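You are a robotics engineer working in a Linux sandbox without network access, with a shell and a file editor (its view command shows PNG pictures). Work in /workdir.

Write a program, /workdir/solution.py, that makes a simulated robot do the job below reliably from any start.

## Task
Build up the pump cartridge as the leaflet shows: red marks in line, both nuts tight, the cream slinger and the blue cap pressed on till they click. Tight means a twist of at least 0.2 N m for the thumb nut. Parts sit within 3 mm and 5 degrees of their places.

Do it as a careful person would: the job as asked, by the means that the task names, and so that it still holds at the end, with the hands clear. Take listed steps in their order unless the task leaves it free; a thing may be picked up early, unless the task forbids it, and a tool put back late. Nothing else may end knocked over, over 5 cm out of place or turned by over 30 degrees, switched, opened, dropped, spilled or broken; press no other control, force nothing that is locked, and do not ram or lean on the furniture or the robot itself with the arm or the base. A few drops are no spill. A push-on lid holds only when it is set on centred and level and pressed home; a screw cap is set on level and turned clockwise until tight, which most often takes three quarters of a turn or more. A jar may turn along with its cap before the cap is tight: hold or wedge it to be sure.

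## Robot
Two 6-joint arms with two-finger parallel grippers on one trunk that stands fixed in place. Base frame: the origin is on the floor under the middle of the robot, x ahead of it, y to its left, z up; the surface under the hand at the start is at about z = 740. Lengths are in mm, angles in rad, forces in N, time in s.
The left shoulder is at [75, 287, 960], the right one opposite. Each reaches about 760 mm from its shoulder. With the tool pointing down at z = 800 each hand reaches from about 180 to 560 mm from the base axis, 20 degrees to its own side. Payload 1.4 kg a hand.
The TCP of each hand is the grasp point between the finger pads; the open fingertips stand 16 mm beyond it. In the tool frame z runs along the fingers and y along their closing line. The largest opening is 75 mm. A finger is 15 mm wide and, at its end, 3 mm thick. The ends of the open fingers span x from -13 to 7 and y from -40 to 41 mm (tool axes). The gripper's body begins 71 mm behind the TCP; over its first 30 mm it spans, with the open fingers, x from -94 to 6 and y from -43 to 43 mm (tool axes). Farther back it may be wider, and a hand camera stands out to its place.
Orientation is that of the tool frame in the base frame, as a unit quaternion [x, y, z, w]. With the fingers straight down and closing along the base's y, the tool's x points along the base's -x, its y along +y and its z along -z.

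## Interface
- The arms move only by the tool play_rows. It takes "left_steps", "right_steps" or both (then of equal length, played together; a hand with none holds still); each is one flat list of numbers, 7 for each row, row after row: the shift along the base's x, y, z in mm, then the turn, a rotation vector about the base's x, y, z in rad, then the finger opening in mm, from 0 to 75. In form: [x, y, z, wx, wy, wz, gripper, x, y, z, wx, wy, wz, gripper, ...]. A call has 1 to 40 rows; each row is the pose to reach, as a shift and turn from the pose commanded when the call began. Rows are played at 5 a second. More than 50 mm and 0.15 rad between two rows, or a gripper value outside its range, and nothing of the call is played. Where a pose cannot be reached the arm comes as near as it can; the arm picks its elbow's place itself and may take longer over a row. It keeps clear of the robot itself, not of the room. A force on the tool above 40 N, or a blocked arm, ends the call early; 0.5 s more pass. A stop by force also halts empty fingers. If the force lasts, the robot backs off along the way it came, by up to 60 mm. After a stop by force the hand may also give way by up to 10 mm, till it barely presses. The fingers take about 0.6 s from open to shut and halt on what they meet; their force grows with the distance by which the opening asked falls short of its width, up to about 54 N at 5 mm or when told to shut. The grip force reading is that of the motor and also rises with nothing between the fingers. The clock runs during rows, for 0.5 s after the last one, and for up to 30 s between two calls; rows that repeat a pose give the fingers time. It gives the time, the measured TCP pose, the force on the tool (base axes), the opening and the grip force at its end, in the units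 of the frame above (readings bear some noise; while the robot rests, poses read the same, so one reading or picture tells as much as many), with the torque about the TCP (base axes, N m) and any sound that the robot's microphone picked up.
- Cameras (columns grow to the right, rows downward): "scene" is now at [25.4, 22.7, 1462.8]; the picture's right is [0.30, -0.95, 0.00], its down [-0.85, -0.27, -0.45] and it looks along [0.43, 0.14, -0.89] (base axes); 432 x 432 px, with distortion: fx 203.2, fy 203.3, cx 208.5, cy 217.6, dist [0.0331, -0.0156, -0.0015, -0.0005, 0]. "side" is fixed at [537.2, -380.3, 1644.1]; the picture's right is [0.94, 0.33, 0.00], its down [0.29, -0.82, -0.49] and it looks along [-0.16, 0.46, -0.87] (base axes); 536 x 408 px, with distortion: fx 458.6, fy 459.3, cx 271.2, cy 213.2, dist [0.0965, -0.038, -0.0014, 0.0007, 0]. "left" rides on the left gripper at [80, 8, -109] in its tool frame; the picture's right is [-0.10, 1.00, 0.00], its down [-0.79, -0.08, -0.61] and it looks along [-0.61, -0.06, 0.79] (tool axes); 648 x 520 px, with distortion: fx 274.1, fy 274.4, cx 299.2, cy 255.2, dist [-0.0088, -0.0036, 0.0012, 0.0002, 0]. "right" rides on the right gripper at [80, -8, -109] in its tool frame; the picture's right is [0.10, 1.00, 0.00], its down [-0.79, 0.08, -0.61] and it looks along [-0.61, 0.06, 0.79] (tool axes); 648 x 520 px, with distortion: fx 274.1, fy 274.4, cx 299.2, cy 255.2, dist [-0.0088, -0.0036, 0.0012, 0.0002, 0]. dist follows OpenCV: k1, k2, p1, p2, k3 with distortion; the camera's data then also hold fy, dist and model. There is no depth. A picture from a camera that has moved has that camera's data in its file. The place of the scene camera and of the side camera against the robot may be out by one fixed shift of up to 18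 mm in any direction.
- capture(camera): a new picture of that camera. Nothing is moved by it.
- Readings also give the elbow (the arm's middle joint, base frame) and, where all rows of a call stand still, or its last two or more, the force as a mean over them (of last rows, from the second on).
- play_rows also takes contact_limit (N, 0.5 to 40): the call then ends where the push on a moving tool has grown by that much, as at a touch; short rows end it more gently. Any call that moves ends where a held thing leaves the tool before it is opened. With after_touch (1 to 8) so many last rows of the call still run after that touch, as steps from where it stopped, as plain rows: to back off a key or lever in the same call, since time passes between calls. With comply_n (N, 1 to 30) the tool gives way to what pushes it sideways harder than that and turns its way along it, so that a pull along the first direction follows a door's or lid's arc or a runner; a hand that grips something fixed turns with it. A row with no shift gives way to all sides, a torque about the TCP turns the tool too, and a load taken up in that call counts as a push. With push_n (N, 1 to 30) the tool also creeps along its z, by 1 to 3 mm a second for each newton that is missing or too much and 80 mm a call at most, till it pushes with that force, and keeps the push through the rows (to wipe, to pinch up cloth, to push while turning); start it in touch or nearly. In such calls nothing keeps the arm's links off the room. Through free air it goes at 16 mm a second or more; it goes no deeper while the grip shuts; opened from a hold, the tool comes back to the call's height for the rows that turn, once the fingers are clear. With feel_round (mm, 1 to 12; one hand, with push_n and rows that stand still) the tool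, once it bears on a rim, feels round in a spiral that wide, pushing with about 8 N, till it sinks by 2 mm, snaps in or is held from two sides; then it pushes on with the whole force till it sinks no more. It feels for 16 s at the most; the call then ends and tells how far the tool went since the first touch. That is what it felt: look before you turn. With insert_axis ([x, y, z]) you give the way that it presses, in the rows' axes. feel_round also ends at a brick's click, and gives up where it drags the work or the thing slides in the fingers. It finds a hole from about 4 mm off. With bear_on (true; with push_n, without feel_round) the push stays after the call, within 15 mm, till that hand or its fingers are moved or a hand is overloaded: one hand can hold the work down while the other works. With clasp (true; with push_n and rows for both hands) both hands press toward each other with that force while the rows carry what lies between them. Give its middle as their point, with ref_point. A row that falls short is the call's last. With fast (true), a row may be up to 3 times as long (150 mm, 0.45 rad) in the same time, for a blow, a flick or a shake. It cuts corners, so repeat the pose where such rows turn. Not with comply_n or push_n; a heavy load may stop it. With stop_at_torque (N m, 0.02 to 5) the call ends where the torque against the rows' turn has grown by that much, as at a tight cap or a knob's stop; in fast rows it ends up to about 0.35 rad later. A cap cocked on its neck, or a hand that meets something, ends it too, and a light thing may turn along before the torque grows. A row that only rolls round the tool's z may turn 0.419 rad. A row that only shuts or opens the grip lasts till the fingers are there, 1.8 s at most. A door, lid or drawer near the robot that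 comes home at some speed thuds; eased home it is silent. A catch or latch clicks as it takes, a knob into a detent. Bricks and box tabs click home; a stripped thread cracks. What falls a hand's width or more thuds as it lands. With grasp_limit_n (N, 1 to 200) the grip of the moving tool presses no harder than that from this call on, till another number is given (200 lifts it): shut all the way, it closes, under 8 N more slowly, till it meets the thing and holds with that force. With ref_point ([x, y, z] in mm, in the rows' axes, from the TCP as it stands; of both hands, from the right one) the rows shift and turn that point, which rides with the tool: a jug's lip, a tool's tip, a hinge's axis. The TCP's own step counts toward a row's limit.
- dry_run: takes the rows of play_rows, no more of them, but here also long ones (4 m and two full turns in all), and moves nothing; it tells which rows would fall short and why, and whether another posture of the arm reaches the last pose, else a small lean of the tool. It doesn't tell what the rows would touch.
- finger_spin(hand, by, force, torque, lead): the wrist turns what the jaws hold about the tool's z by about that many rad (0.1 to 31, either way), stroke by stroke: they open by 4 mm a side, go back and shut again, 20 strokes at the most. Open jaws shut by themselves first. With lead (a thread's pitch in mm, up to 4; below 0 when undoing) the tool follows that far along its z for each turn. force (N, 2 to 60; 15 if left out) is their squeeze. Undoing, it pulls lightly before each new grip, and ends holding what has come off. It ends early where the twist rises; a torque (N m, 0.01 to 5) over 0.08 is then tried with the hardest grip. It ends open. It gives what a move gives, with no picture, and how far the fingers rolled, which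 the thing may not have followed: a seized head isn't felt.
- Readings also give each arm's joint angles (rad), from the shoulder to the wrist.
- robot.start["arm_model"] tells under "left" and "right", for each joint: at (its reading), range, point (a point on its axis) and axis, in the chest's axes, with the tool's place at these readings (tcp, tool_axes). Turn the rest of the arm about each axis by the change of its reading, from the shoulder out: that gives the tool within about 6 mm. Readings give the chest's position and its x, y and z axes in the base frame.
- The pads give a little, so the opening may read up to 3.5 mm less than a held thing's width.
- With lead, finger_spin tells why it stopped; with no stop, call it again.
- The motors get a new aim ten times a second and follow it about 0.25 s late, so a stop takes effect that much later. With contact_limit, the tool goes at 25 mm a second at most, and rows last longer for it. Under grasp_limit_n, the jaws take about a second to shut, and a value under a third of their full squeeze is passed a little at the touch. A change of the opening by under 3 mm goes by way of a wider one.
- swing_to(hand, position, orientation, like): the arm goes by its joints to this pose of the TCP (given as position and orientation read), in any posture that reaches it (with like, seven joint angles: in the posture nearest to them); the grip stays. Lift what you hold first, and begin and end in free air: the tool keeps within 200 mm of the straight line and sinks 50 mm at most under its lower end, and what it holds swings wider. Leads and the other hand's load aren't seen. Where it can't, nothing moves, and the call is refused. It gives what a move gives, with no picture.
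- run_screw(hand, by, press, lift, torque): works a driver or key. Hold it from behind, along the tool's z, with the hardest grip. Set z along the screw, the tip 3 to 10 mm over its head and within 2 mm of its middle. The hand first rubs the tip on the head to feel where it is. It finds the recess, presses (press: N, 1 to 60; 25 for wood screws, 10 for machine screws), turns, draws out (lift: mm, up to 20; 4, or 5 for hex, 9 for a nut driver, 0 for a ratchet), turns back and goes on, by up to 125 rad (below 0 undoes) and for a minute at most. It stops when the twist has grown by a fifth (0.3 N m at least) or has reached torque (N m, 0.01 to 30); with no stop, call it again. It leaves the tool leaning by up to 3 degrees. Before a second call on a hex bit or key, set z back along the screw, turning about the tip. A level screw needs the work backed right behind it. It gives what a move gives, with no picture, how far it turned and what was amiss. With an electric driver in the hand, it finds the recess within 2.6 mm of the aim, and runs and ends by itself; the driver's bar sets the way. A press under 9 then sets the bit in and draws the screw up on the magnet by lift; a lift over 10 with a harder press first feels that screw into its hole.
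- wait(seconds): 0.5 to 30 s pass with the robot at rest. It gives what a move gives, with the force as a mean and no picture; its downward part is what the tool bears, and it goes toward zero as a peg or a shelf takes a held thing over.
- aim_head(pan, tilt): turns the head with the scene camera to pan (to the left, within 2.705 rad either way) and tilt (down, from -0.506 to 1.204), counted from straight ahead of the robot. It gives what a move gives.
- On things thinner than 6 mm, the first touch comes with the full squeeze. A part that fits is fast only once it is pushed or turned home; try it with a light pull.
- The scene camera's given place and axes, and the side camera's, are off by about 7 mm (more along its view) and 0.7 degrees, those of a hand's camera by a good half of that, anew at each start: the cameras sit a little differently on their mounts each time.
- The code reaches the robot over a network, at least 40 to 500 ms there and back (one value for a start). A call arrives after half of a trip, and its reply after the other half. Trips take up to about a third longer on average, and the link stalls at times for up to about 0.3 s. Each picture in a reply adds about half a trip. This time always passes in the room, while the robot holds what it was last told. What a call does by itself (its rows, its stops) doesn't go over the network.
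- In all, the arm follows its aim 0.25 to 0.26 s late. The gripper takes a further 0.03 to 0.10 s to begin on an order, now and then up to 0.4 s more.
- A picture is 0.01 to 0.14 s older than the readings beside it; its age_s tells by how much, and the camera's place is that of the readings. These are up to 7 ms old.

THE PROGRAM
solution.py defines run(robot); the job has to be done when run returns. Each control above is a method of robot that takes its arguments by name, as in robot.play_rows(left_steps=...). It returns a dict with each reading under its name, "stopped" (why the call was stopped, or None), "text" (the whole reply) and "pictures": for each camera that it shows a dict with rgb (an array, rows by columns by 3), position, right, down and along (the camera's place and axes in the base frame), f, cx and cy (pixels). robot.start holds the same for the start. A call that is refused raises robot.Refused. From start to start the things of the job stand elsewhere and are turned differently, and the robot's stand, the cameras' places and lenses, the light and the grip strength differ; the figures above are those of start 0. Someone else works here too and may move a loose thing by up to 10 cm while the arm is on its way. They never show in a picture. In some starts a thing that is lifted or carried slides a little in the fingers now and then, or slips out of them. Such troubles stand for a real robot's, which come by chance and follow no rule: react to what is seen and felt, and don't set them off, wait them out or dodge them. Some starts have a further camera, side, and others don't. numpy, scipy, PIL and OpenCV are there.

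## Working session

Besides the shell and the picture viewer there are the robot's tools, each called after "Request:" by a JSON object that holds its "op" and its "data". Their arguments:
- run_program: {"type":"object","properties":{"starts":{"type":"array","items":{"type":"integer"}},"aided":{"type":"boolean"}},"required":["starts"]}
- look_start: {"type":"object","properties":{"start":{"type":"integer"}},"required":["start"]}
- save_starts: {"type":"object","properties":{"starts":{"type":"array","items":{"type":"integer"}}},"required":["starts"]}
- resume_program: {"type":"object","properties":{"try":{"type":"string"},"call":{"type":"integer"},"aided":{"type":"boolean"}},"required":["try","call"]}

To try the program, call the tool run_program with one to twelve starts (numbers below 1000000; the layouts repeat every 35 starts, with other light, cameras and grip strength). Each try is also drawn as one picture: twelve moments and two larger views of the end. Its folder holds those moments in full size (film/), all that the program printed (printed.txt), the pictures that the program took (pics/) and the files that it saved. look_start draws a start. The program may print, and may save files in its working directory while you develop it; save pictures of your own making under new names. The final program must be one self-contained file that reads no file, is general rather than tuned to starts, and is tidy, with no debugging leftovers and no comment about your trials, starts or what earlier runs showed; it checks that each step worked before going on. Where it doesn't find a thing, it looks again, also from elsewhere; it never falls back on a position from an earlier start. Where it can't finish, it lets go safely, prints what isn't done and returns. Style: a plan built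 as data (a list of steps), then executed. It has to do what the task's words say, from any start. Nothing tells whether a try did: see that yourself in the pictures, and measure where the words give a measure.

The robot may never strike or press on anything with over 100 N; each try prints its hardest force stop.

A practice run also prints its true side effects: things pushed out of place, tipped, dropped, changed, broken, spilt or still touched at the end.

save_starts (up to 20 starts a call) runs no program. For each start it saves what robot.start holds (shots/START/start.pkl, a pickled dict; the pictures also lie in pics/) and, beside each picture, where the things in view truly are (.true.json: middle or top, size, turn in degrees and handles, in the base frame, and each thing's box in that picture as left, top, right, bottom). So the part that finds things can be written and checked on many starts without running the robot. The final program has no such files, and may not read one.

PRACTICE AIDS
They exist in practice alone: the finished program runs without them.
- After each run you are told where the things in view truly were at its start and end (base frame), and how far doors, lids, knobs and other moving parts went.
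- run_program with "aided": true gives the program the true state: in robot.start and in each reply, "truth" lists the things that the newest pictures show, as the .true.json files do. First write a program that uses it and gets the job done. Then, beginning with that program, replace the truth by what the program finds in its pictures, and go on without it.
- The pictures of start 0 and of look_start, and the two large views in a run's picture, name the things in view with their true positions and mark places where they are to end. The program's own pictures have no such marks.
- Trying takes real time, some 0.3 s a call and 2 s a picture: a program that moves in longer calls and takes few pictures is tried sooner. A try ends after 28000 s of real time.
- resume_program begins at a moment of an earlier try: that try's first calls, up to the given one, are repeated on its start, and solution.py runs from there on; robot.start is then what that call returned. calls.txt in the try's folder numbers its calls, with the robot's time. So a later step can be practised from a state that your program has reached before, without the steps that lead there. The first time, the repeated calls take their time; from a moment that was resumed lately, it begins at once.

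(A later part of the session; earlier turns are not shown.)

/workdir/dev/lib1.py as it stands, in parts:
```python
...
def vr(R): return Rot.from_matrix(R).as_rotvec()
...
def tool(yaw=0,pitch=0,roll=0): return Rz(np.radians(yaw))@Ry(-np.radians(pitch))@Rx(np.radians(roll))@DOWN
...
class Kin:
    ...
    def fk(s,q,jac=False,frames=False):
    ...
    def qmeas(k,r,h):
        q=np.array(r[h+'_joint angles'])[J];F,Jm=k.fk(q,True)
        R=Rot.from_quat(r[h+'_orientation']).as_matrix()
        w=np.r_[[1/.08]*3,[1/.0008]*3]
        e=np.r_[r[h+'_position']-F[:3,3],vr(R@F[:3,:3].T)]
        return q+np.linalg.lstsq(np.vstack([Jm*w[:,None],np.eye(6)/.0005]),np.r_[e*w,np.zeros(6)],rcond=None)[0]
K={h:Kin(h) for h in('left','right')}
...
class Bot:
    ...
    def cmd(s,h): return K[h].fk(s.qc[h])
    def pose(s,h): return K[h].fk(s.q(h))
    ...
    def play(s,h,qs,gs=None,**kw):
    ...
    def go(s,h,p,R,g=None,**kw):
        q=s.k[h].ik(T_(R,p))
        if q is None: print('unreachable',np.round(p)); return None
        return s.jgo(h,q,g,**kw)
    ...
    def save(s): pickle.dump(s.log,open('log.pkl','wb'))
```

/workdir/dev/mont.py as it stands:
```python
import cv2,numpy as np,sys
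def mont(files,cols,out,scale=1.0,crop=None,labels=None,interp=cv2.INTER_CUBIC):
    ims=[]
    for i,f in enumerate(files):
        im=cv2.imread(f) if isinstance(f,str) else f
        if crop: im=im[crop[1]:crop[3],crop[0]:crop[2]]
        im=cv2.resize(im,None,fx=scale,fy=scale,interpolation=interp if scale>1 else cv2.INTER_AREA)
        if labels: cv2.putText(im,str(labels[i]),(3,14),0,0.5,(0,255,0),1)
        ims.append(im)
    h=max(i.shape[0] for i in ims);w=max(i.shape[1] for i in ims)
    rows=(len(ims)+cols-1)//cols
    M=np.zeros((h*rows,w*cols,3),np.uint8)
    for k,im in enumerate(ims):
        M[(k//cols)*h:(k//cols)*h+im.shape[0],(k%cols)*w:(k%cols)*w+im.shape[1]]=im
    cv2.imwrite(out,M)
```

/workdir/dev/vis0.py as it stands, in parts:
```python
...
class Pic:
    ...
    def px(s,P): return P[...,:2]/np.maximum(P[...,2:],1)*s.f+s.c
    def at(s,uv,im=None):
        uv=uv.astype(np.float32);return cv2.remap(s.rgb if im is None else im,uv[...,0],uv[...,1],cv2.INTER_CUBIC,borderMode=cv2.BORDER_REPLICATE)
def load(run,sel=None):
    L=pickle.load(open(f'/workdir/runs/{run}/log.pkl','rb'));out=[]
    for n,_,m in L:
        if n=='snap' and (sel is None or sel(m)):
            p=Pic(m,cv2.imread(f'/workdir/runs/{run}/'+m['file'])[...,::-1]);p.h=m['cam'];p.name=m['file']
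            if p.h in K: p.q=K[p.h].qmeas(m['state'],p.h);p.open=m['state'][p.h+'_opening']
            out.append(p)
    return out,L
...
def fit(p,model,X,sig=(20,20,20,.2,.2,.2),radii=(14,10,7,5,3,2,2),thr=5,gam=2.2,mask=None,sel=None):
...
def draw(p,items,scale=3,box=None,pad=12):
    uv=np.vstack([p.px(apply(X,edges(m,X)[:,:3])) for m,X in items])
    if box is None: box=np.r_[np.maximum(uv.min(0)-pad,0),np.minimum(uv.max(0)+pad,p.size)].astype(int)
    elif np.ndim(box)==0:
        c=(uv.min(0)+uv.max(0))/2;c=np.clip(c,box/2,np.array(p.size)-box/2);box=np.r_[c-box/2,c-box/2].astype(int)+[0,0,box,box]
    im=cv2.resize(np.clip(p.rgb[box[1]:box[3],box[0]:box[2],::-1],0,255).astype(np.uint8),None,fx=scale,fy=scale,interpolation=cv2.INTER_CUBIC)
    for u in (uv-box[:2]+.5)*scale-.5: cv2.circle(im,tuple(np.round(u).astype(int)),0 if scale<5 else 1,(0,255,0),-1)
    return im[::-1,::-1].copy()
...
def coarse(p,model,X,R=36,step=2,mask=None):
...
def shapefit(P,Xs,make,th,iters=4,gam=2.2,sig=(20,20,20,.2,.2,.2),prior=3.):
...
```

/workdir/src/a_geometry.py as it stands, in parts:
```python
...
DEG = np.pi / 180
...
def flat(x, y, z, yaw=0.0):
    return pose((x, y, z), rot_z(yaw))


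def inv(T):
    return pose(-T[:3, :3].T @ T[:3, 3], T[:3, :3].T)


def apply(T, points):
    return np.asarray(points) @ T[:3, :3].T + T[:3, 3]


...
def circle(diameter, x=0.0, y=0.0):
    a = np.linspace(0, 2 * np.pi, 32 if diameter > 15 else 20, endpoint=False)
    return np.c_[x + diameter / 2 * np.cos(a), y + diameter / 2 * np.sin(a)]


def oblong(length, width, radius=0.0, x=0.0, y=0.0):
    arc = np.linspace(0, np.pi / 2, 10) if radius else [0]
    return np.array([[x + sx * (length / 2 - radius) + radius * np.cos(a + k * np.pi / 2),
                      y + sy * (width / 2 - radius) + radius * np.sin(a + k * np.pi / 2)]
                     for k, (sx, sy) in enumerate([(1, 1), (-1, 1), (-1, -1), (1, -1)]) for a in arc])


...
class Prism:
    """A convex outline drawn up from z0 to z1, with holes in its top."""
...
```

View /workdir/v/a.png

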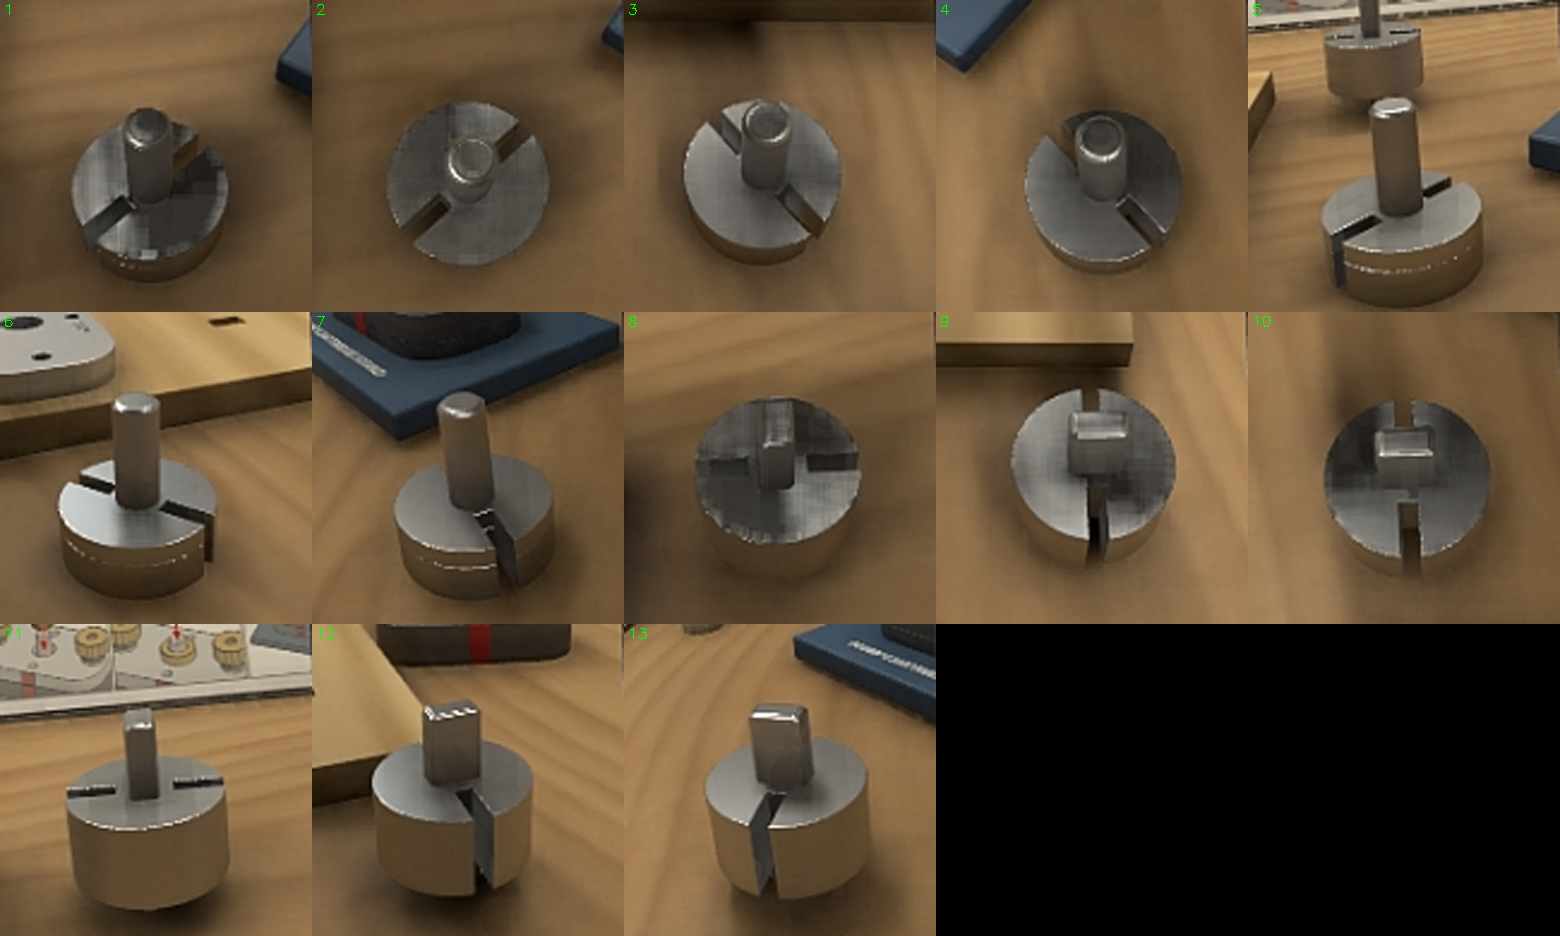

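View /workdir/v/b.png

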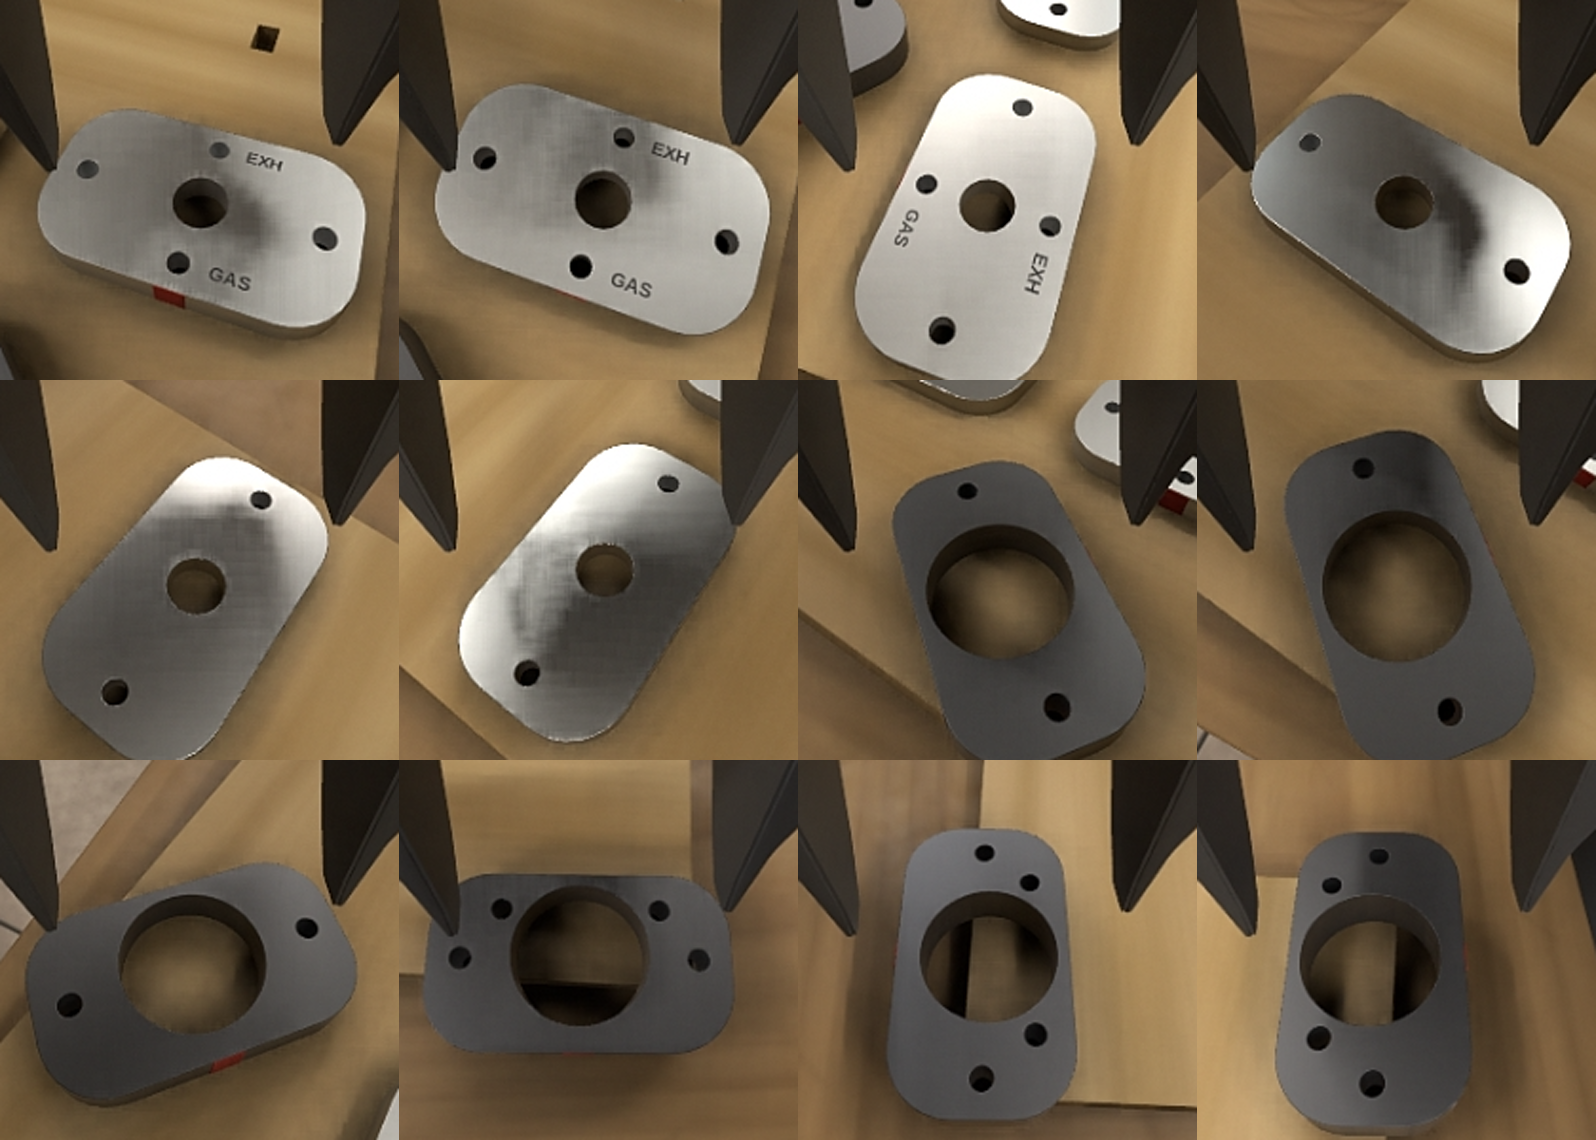

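```bash
cd /workdir; cat > dev/t5.py <<'E'
import sys;sys.path.insert(0,'dev')
from vis0 import *
from mont import mont
out=[]
def do(run,tag,name,make,th,z0=None,skip=()):
    P,_=load(run,lambda m:m['tag']==tag);P=[p for i,p in enumerate(P) if i not in skip];Xs=[];m=make(np.array(th,float))
    t=[t for p in P for t in p.d['truth'] if t['name']==name][0]
    W=flat(*t['centre'][:2],t['foot_top_z'][0],t['yaw']*DEG)
    for p in P:
        X=coarse(p,m,inv(p.T)@W,R=24,step=1);X,s,o=fit(p,m,X,sig=(5,5,5,.04,.04,.04),radii=(5,4,3,2));Xs.append(X)
    print(name,t['tilt'],end=' ');th=shapefit(P,Xs,make,th,iters=5,sig=(5,5,5,.03,.03,.03))
    out.extend(draw(p,[(make(th),X)],scale=2 if 'otor' not in name else 3,box=180 if 'otor' not in name else 120) for p,X in list(zip(P,Xs))[-4::1][:4])
R='008_start2'
do(R,'cover','end cover',lambda t:[Prism(oblong(104,60,t[0]),0,12,[circle(t[1],t[2]),circle(t[1],-t[2]),circle(t[3]),circle(t[4],t[6],t[5]),circle(t[4],t[6],-t[7])],2)],[21,7,40.5,17,7,20,0,20])
do(R,'middle','middle plate',lambda t:[Prism(oblong(104,60,t[0]),0,10,[circle(t[1],t[2]),circle(t[1],-t[2]),circle(t[3],0,t[4])],2)],[21,7,40.5,19,0])
do(R,'thin','thin stator ring',lambda t:[Prism(oblong(104,60,t[0]),0,16,[circle(t[1],t[2]),circle(t[1],-t[2]),circle(t[3],t[5],t[4])],2)],[21,7,40.5,47,2,0])
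do('008_start70','thick','thick stator ring',lambda t:[Prism(oblong(104,60,t[0]),0,22,[circle(t[1],t[2]),circle(t[1],-t[2]),circle(t[3],0,t[4]),circle(t[5],t[6],t[7]),circle(t[5],-t[6],t[7])],2)],[21,7,40.5,47,2,7,27.6,17])
def slots(w,r0,r1=20.3): return [oblong(r1-r0,w,0,s*(r1+r0)/2) for s in(1,-1)]
do(R,'srotor','short rotor',lambda t:[Prism(circle(t[0]),0,t[1],slots(t[2],t[3]),1.5),Prism(circle(t[4]),t[1],t[5])],[42,15.5,5,8,12,44])
do(R,'trotor','tall rotor',lambda t:[Prism(circle(42),t[0],t[1],slots(t[2],t[3]),1.5),Prism(oblong(t[4],t[5]),t[1],52)],[10,31.5,5,8,8,14])
mont(out,4,'v/a.png',.9)
E
python dev/t5.py
```

```text
end cover 0 [20.87  7.84 40.72 18.58  6.99 20.18  0.   19.99] sd [0.09 0.11 0.08 0.1  0.24 0.36 0.15 0.24] 0.611 0.537 0.099
middle plate 0 [20.84  7.74 40.68 19.31  0.03] sd [0.09 0.13 0.09 0.12 0.1 ] 0.595 0.52 0.114
thin stator ring 0 [20.92  7.77 40.45 47.86  1.99  0.02] sd [0.19 0.12 0.1  0.09 0.07 0.09] 0.554 0.454 0.105
thick stator ring 0 [20.95  7.79 40.54 47.89  2.03  7.6  27.53 16.99] sd [0.22 0.14 0.12 0.11 0.08 0.14 0.11 0.11] 0.575 0.54 0.114
short rotor 0 [42.36 15.68  5.29  7.73 12.1  44.08] sd [0.46 0.23 0.15 0.2  0.15 0.55] 0.475 0.358 0.127
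tall rotor 0 [11.08 32.25  4.99  7.54  7.82 13.33] sd [0.29 0.2  0.15 0.2  0.17 0.14] 0.416 0.331 0.132
```

View /workdir/v/a.png

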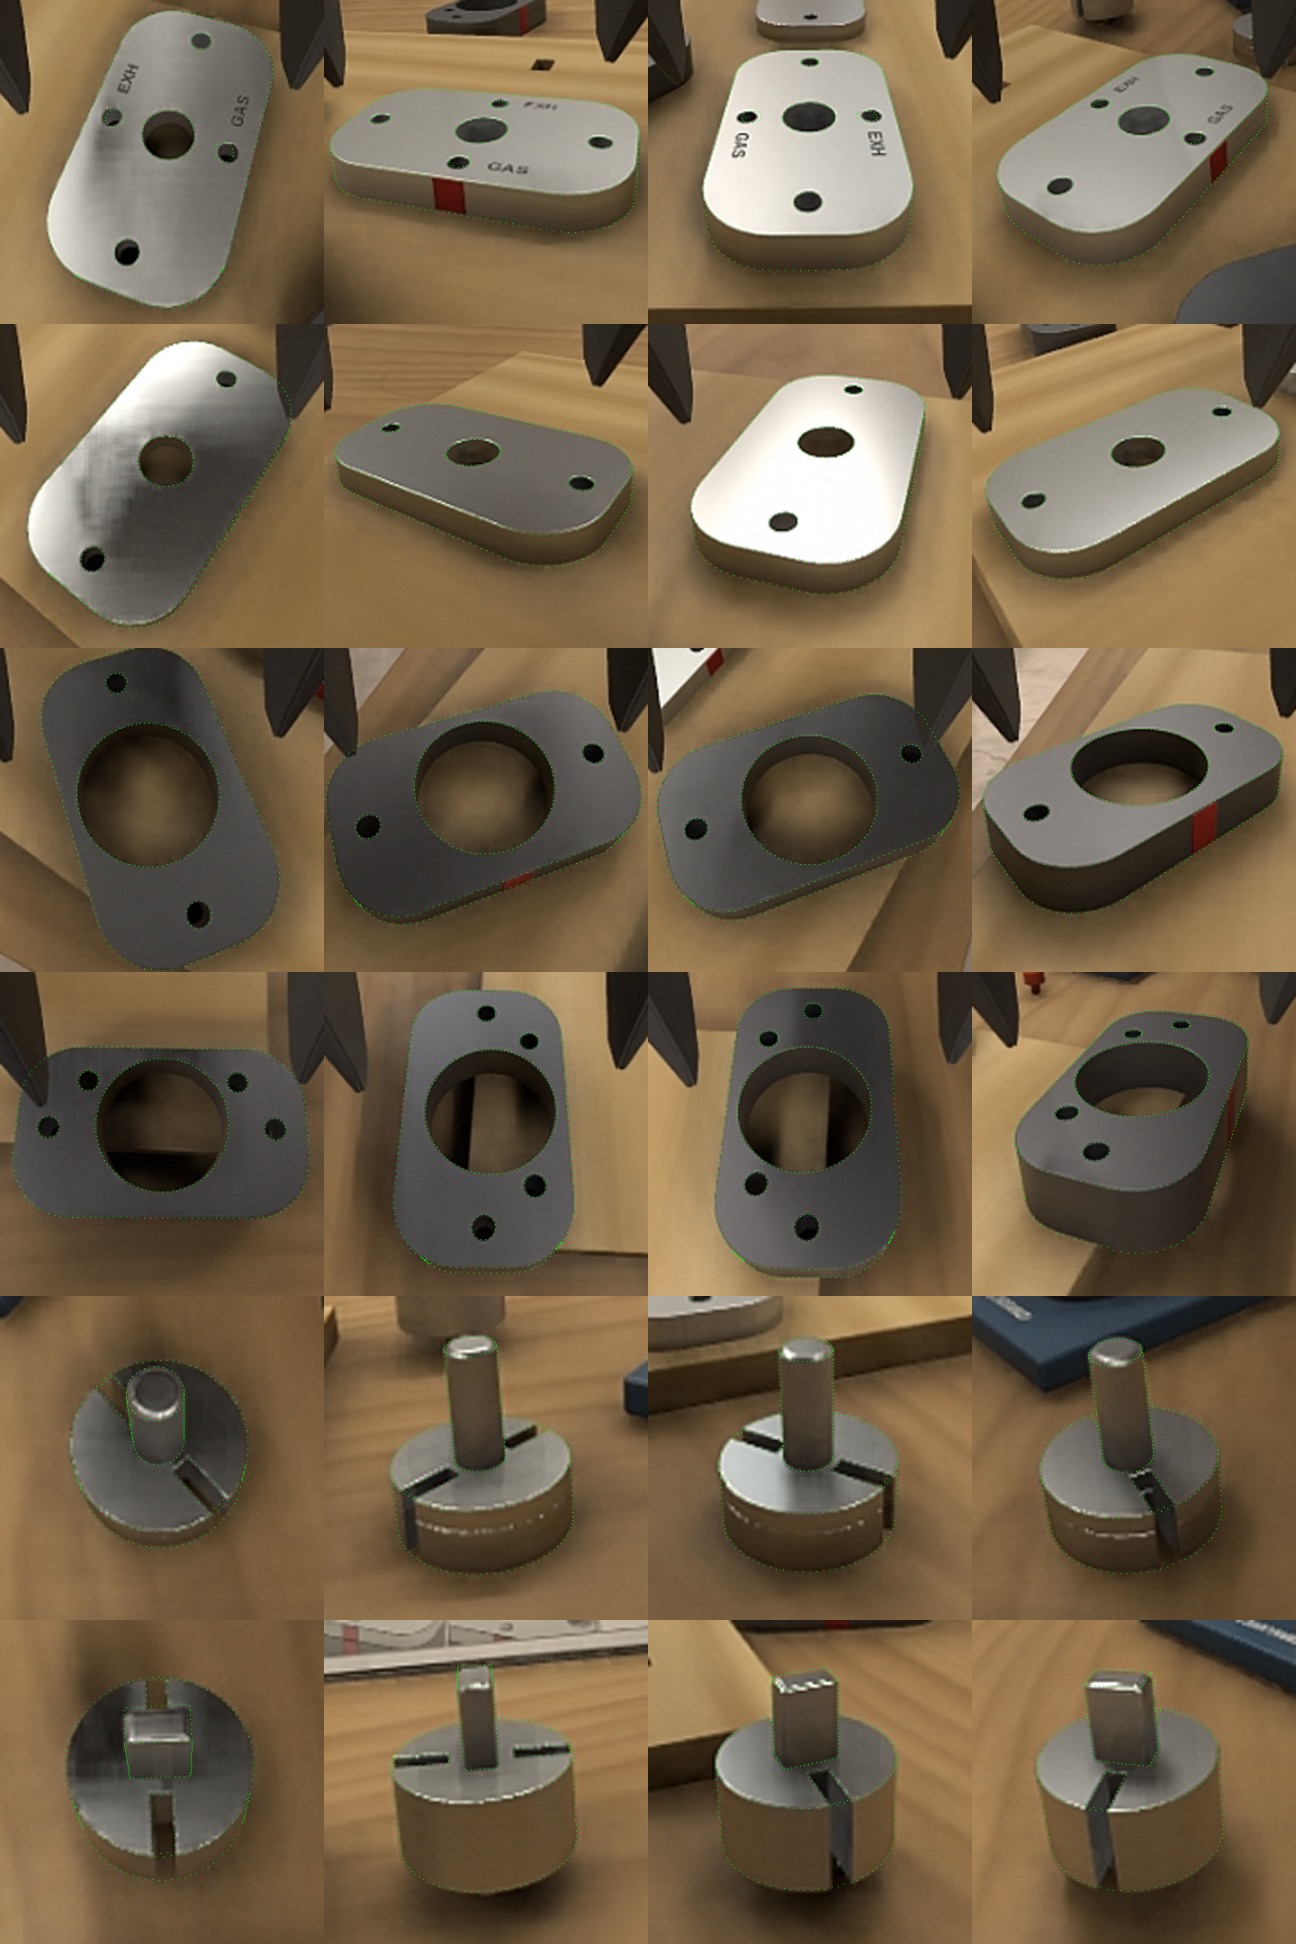

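```bash
cd /workdir; python -c "
import sys;sys.path.insert(0,'dev')
from mont import *
import glob
f=sorted(glob.glob('runs/008_start70/c0*.png'));f=[x for x in f if 'thick' not in x]
ims=[cv2.imread(x)[::-1,::-1].copy() for x in f]
mont(ims,6,'v/a.png',2.6,crop=(295,275,395,375),labels=[x.split('/c')[1][:3] for x in f])
f=sorted(glob.glob('runs/008_start2/*fing.png'))
ims=[cv2.imread(x)[::-1,::-1].copy() for x in f[::2]]
ims=[(255*(i[190:430,230:470]/255)**.6).astype('uint8') for i in ims]
f=sorted(glob.glob('runs/008_start2/*open.png'))
ims+=[cv2.resize((255*(cv2.imread(x)[::-1,::-1][0:400,150:550]/255)**.6).astype('uint8'),(240,240)) for x in (f[0],f[3],f[5])]
mont(ims,4,'v/b.png',1.6)
"
```

```text
(no output)
```

View /workdir/v/a.png

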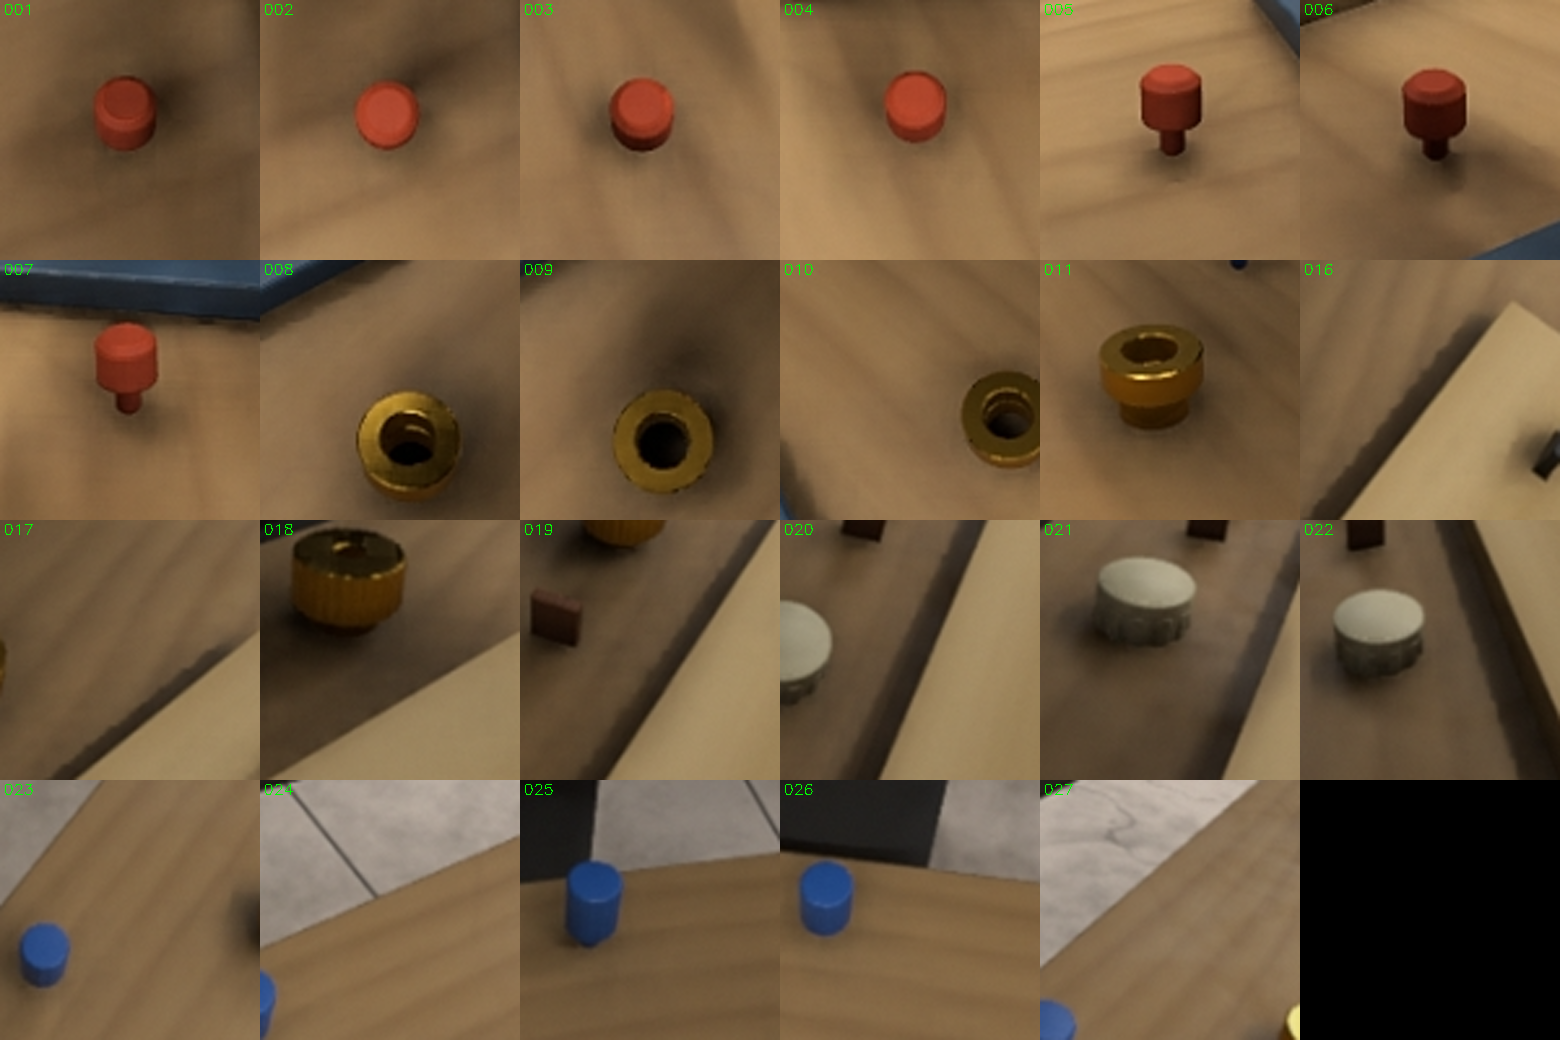

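View /workdir/v/b.png

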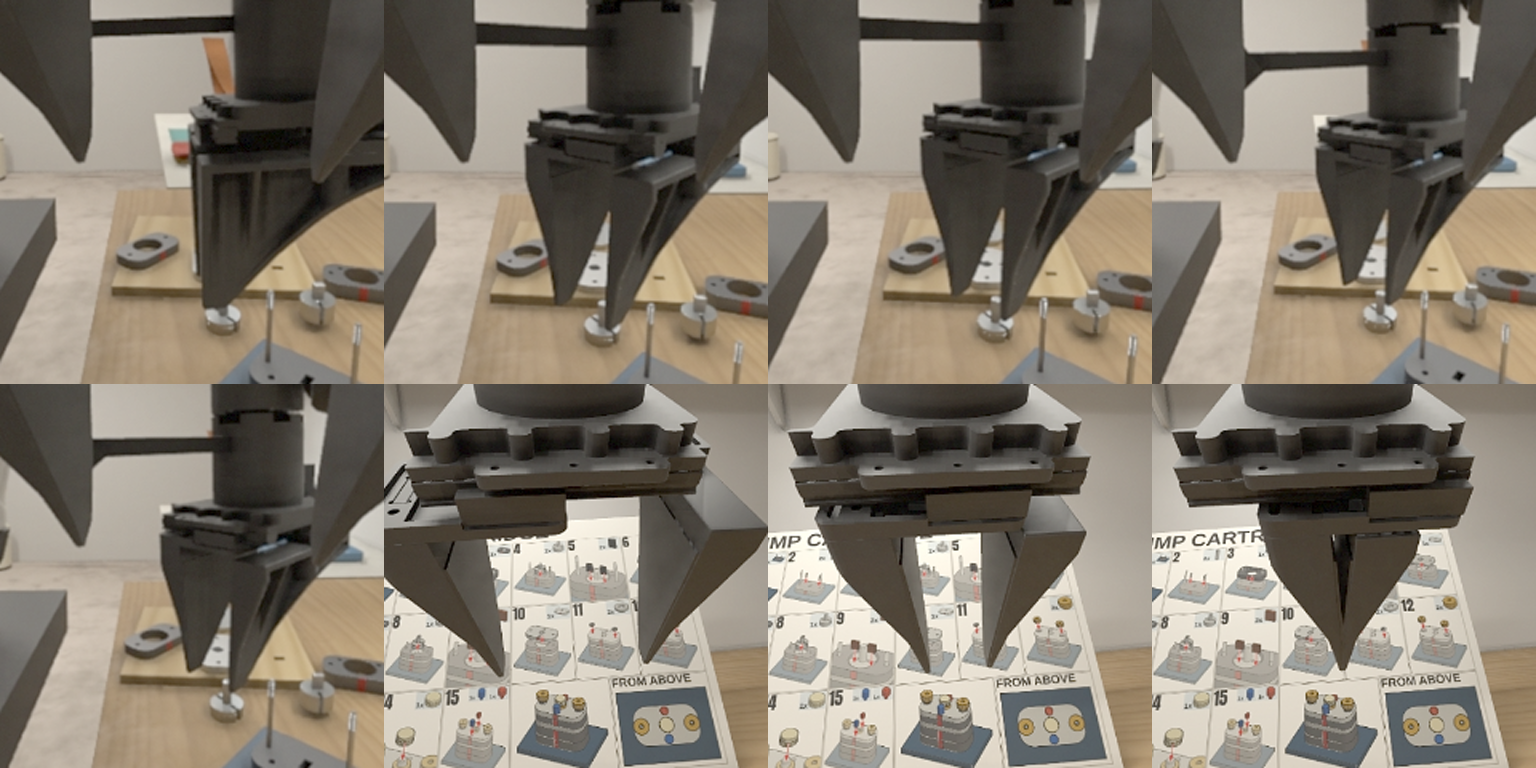

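```bash
cd /workdir; cat > dev/t6.py <<'E'
import sys;sys.path.insert(0,'dev')
from vis0 import *
from mont import mont
P,_=load('008_start2',lambda m:m['tag'] in('fing','open'))
def rect(p,T,o,u,v,ur,vr,s=6):
    U,V=np.meshgrid(np.arange(ur[0],ur[1],1/s),np.arange(vr[0],vr[1],1/s))
    X=np.array(o)+U[...,None]*u+V[...,None]*v
    im=p.at(p.px(apply(inv(p.T)@T,X)));im=(255*np.clip(im/255,0,1)**.55).astype('uint8')[...,::-1].copy()
    for a in range(ur[0],ur[1],10):
        for b in range(vr[0],vr[1],10):
            cv2.circle(im,(int((a-ur[0])*s),int((b-vr[0])*s)),3 if a==0 and b==0 else 1,(0,255,0),-1)
    return im
out=[]
for p in P[:2]:
    T=K['left'].fk(K['left'].qmeas(p.d['state'],'left'));print((inv(T)@p.T)[:3,3])
    out.append(rect(p,T,[0,-17,0],[-1,0,0],[0,0,1],(-30,100),(-100,30)))
for p in (P[10],):
    T=K['left'].fk(p.q);print(p.open)
    out.append(rect(p,T,[0,-p.open/2,0],[-1,0,0],[0,0,1],(-30,100),(-100,30)))
for p in (P[13],):
    T=K['left'].fk(p.q);print(p.open)
    out.append(rect(p,T,[6.5,0,0],[0,-1,0],[0,0,1],(-70,60),(-100,30)))
mont(out,2,'v/a.png',1.)
E
python dev/t6.py
```

```text
[  34.8721 -216.568  -110.1021]
[  32.5896 -208.3883 -129.2742]
74.8
29.8
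```

View /workdir/v/a.png

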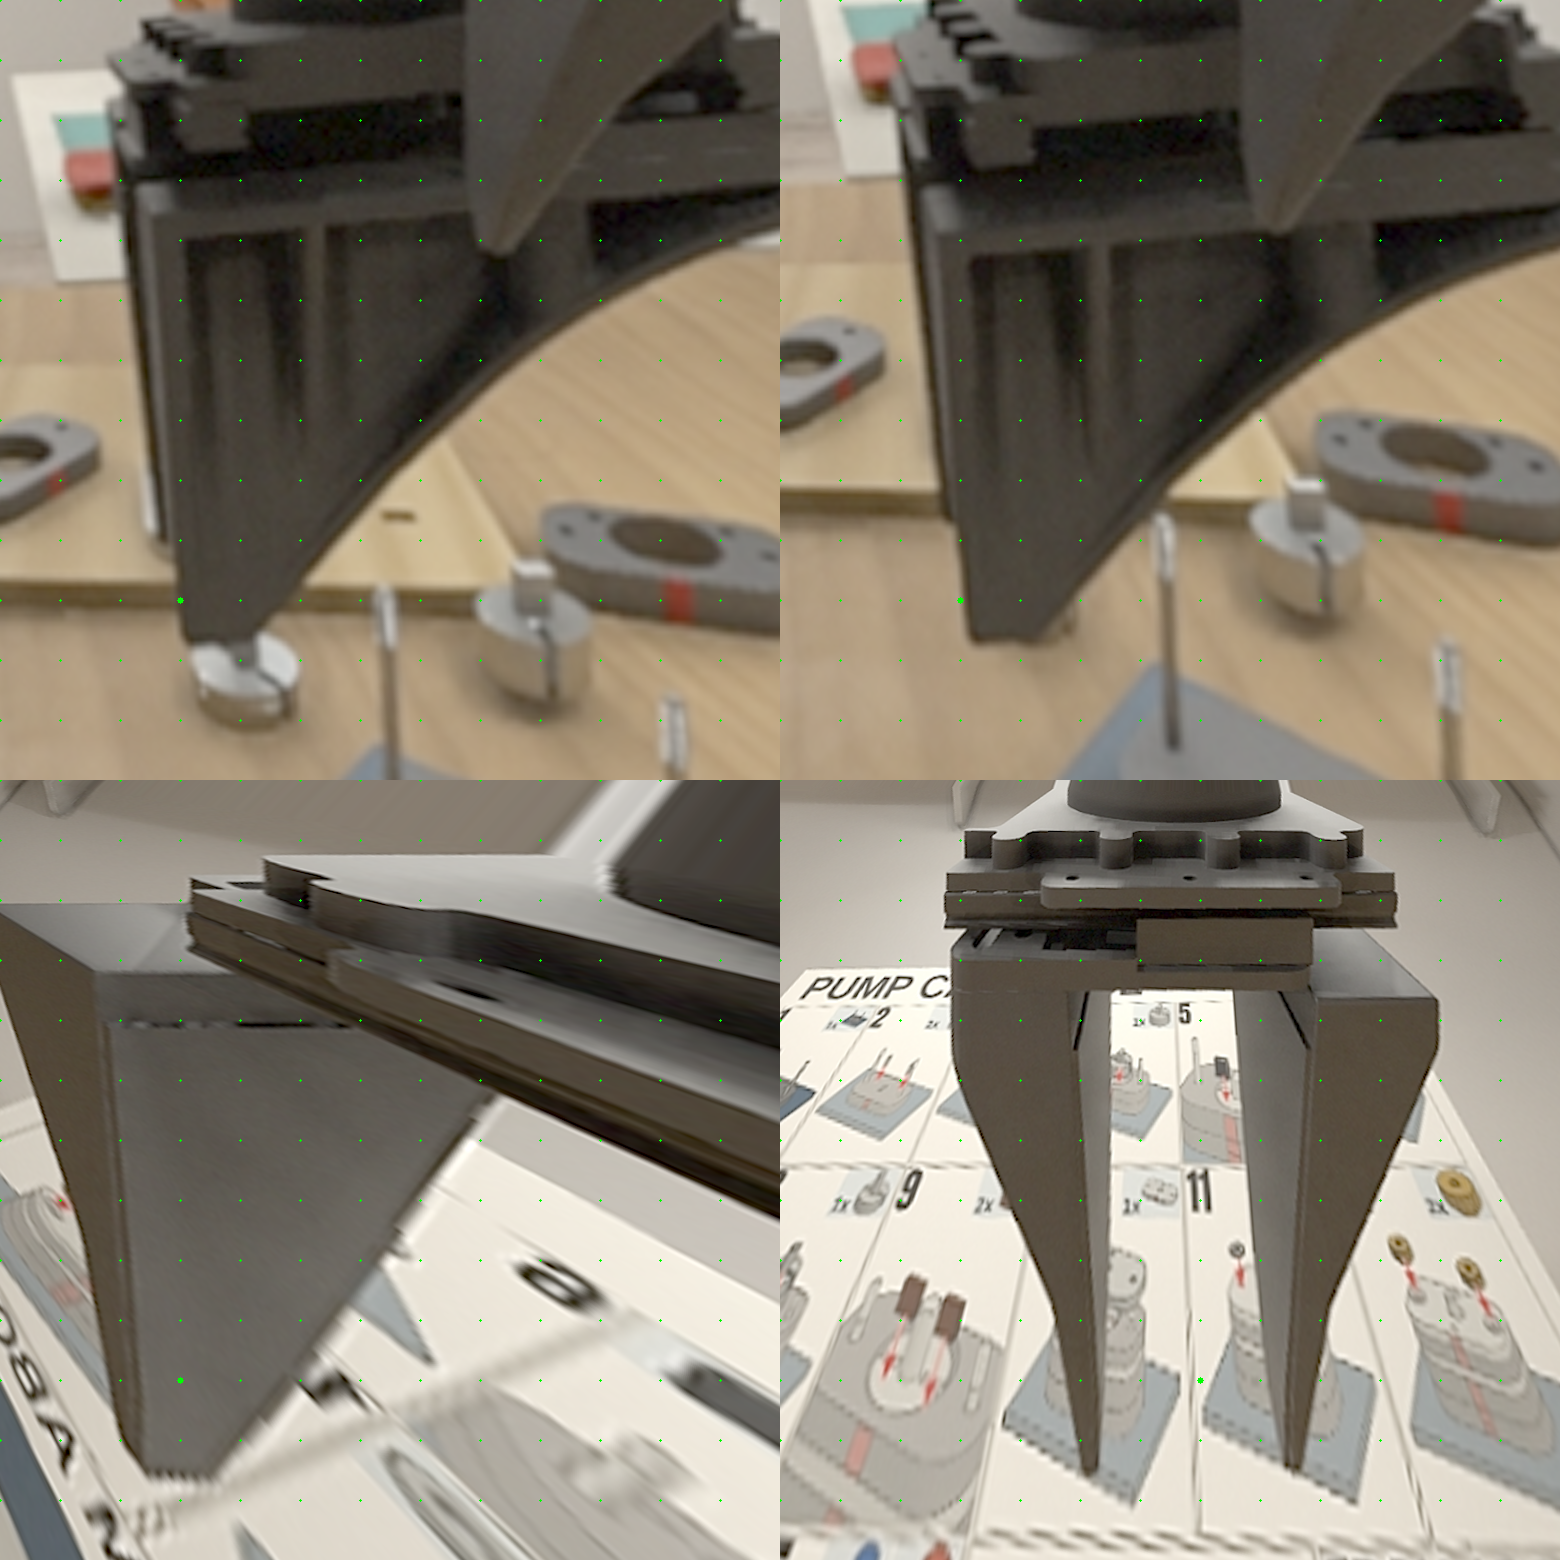

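```bash
cd /workdir; cat runs/006_start1/solution.py | head -50; cat > solution.py <<'E'
import sys; sys.path.insert(0,'/workdir/dev')
from lib1 import *
def run(robot):
    b=Bot(robot);out=open('out.txt','w');rng=np.random.default_rng(0)
    def P(*a): print(*a,file=out,flush=True)
    try:
        b.go('right',[280,-380,1000],tool(0))
        h='left';b.go(h,[380,100,900],tool(-30,10),20,hold=2)
        r=robot.dry_run(left_steps=[float(v) for i in range(12) for v in [-20*i,0,0,0,0,0,20]]);P({k:v for k,v in r.items() if k!='pictures'})
        q0=b.qc[h].copy();D=np.array([4,9,9,6,5,6])*1e-3
        for name,amps,rep in [('none',[],1),('d2',np.linspace(2,.5,8),2),('d1',np.linspace(3,.5,12),1),('d1big',np.linspace(6,1,16),1),('d3',np.linspace(1.6,.5,10),3)]:
            E=[]
            for i in range(8):
                q=q0+rng.normal(size=6)*.01
                qs=[q,q]+[q+D*a*(-1)**k for k,a in enumerate(amps) for _ in range(rep)]+[q,q]
                t=time.time();b.play(h,qs);e=b.q(h)-q;E.append(np.r_[e*1e3,(b.pose(h)-b.cmd(h))[:3,3],b.last[h+'_force']])
            E=np.array(E);P(name,time.time()-t);P(E.mean(0).round(2));P(E.std(0).round(2))
        for j in range(6):
            E=[]
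            for a in [30,20,10,5,0,-5,-10,-12,-14,-16,-18,-20]:
                q=q0.copy();q[j]+=a*1e-3;b.play(h,[q,q]);E.append((b.q(h)-q0)[j]*1e3)
            P(j,np.round(E,1))
    finally: b.save()
E
```

```text
import sys; sys.path.insert(0,'/workdir/dev')
from lib1 import *
def run(robot):
    b=Bot(robot)
    np.set_printoptions(formatter={'float':lambda x:f'{x:6.1f}'})
    f=open('out.txt','w')
    try:
        h='left'
        b.go('right',[280,-330,1000],tool(0))
        b.go(h,[290,40,880],tool(-30,0),hold=2)
        p0=b.cmd(h)[:3,3].copy()
        def show(t): print(t,b.cmd(h)[:3,3]-p0,np.array(b.last[h+'_position'])-p0,(b.qc[h]-b.q(h))*1000,np.array(b.last[h+'_force']),b.last['time_s'],file=f)
        for i in range(6): b.call('wait',seconds=1); show('wait')
        for i in range(6): b.play(h,[b.qc[h]]); show('hold1')
        for i in range(6): b.play(h,[b.qc[h]]*8); show('hold8')
        for i in range(16): b.rel(h,[0,0,-1]); show('dz')
        for i in range(12): b.rel(h,[.5,0,0]); show('dx')
        for i in range(6): b.rel(h,[0,0,-2],step=.25); show('dzslow')
        for i in range(8): b.rel(h,[0,1,0],step=.125); show('dyslow')
        for i in range(4): b.rel('right',[0,10,0]); show('other')
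        for i in range(4): b.play(h,[b.qc[h]]*3,[20,60][i%2]); show('grip')
    finally: b.save(); f.close()
```

Request:
{"op": "run_program", "data": {"starts": [0,26], "aided": true}}

```text
start 0: the program crashed; ended at 86 s after 28 calls; force stops 0; side effects: none; picture: runs/009_start0/film.png
truly, at the start (base frame, mm): cartridge stand middle [396.0, 71.0, 794.0], turned -15.0 degrees; thick stator ring middle [267.0, 303.0, 766.0], turned -92.0 degrees; middle plate middle [440.0, 534.0, 754.0], turned 21.0 degrees; thin stator ring middle [281.0, 512.0, 760.0], turned -12.0 degrees; end cover middle [402.0, 312.0, 761.0], turned -94.0 degrees; tall rotor middle [585.0, 510.0, 766.0], turned 71.0 degrees; short rotor middle [502.0, 404.0, 777.0], turned 86.0 degrees; long vane middle [298.0, -101.0, 760.0], turned -93.0 degrees; short vane middle [619.0, -187.0, 748.0], turned 14.0 degrees; dowel pin middle [363.0, -105.0, 759.0], turned -93.0 degrees; clamp washer middle [357.0, -215.0, 764.0], turned -93.0 degrees; long vane middle [295.0, -156.0, 760.0], turned -93.0 degrees; short vane middle [224.0, -186.0, 748.0], turned 10.0 degrees; dowel pin middle [360.0, -160.0, 759.0], turned -93.0 degrees; clamp washer middle [354.0, -269.0, 764.0], turned -93.0 degrees; bearing bush middle [262.0, 91.0, 748.0], turned 19.0 degrees
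truly, at the end (base frame, mm): cartridge stand middle [396.0, 71.0, 794.0], turned -15.0 degrees; thick stator ring middle [267.0, 303.0, 766.0], turned -92.0 degrees; middle plate middle [440.0, 534.0, 754.0], turned 21.0 degrees; thin stator ring middle [281.0, 512.0, 760.0], turned -12.0 degrees; end cover middle [402.0, 312.0, 761.0], turned -94.0 degrees; tall rotor middle [585.0, 510.0, 766.0], turned 71.0 degrees; short rotor middle [502.0, 404.0, 777.0], turned 86.0 degrees; long vane middle [298.0, -101.0, 760.0], turned -93.0 degrees; short vane middle [619.0, -187.0, 748.0], turned 14.0 degrees; dowel pin middle [363.0, -105.0, 759.0], turned -93.0 degrees; clamp washer middle [357.0, -215.0, 764.0], turned -93.0 degrees; long vane middle [295.0, -156.0, 760.0], turned -93.0 degrees; short vane middle [224.0, -186.0, 748.0], turned 10.0 degrees; dowel pin middle [360.0, -160.0, 759.0], turned -93.0 degrees; clamp washer middle [354.0, -269.0, 764.0], turned -93.0 degrees; bearing bush middle [262.0, 91.0, 748.0], turned 19.0 degrees
Traceback (most recent call last):
  File "solution.py", line 16, in run
    t=time.time();b.play(h,qs);e=b.q(h)-q;E.append(np.r_[e*1e3,(b.pose(h)-b.cmd(h))[:3,3],b.last[h+'_force']])
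                  ~~~~~~^^^^^^
  File "/workdir/dev/lib1.py", line 73, in play
    r=s.call('play_rows',**{h+'_steps':[float(v) for v in rows]},**kw); s.qc[h]=np.array(q)
  File "/workdir/dev/lib1.py", line 62, in call
    r=getattr(s.r,name)(**kw)
Refused: row 4 steps farther than a row can; nothing moved

start 26: the program crashed; ended at 83 s after 28 calls; force stops 0; side effects: none; picture: runs/009_start26/film.png
truly, at the start (base frame, mm): cartridge stand middle [341.0, 77.0, 794.0], turned 7.0 degrees; thick stator ring middle [239.0, 262.0, 759.0], turned 150.0 degrees; middle plate middle [492.0, 545.0, 760.0], turned 154.0 degrees; thin stator ring middle [259.0, 560.0, 762.0], turned 71.0 degrees; end cover middle [484.0, 421.0, 761.0], turned -38.0 degrees; tall rotor middle [529.0, 195.0, 766.0], turned -118.0 degrees; short rotor middle [259.0, 452.0, 777.0], turned 41.0 degrees; long vane middle [281.0, -90.0, 760.0], turned -90.0 degrees; short vane middle [455.0, 24.0, 748.0], turned -54.0 degrees; dowel pin middle [346.0, -90.0, 759.0], turned -90.0 degrees; clamp washer middle [346.0, -200.0, 764.0], turned -90.0 degrees; long vane middle [281.0, -145.0, 760.0], turned -90.0 degrees; short vane middle [206.0, -96.0, 748.0], turned 100.0 degrees; dowel pin middle [346.0, -145.0, 759.0], turned -90.0 degrees; clamp washer middle [346.0, -255.0, 764.0], turned -90.0 degrees; bearing bush middle [460.0, 163.0, 748.0], turned 79.0 degrees
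truly, at the end (base frame, mm): cartridge stand middle [341.0, 77.0, 794.0], turned 7.0 degrees; thick stator ring middle [239.0, 262.0, 759.0], turned 150.0 degrees; middle plate middle [492.0, 545.0, 760.0], turned 154.0 degrees; thin stator ring middle [259.0, 560.0, 762.0], turned 71.0 degrees; end cover middle [484.0, 421.0, 761.0], turned -38.0 degrees; tall rotor middle [529.0, 195.0, 766.0], turned -118.0 degrees; short rotor middle [259.0, 452.0, 777.0], turned 41.0 degrees; long vane middle [281.0, -90.0, 760.0], turned -90.0 degrees; short vane middle [455.0, 24.0, 748.0], turned -54.0 degrees; dowel pin middle [346.0, -90.0, 759.0], turned -90.0 degrees; clamp washer middle [346.0, -200.0, 764.0], turned -90.0 degrees; long vane middle [281.0, -145.0, 760.0], turned -90.0 degrees; short vane middle [206.0, -96.0, 748.0], turned 100.0 degrees; dowel pin middle [346.0, -145.0, 759.0], turned -90.0 degrees; clamp washer middle [346.0, -255.0, 764.0], turned -90.0 degrees; bearing bush middle [460.0, 163.0, 748.0], turned 79.0 degrees
Traceback (most recent call last):
  File "solution.py", line 16, in run
    t=time.time();b.play(h,qs);e=b.q(h)-q;E.append(np.r_[e*1e3,(b.pose(h)-b.cmd(h))[:3,3],b.last[h+'_force']])
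                  ~~~~~~^^^^^^
  File "/workdir/dev/lib1.py", line 73, in play
    r=s.call('play_rows',**{h+'_steps':[float(v) for v in rows]},**kw); s.qc[h]=np.array(q)
  File "/workdir/dev/lib1.py", line 62, in call
    r=getattr(s.r,name)(**kw)
Refused: row 4 steps farther than a row can; nothing moved
```

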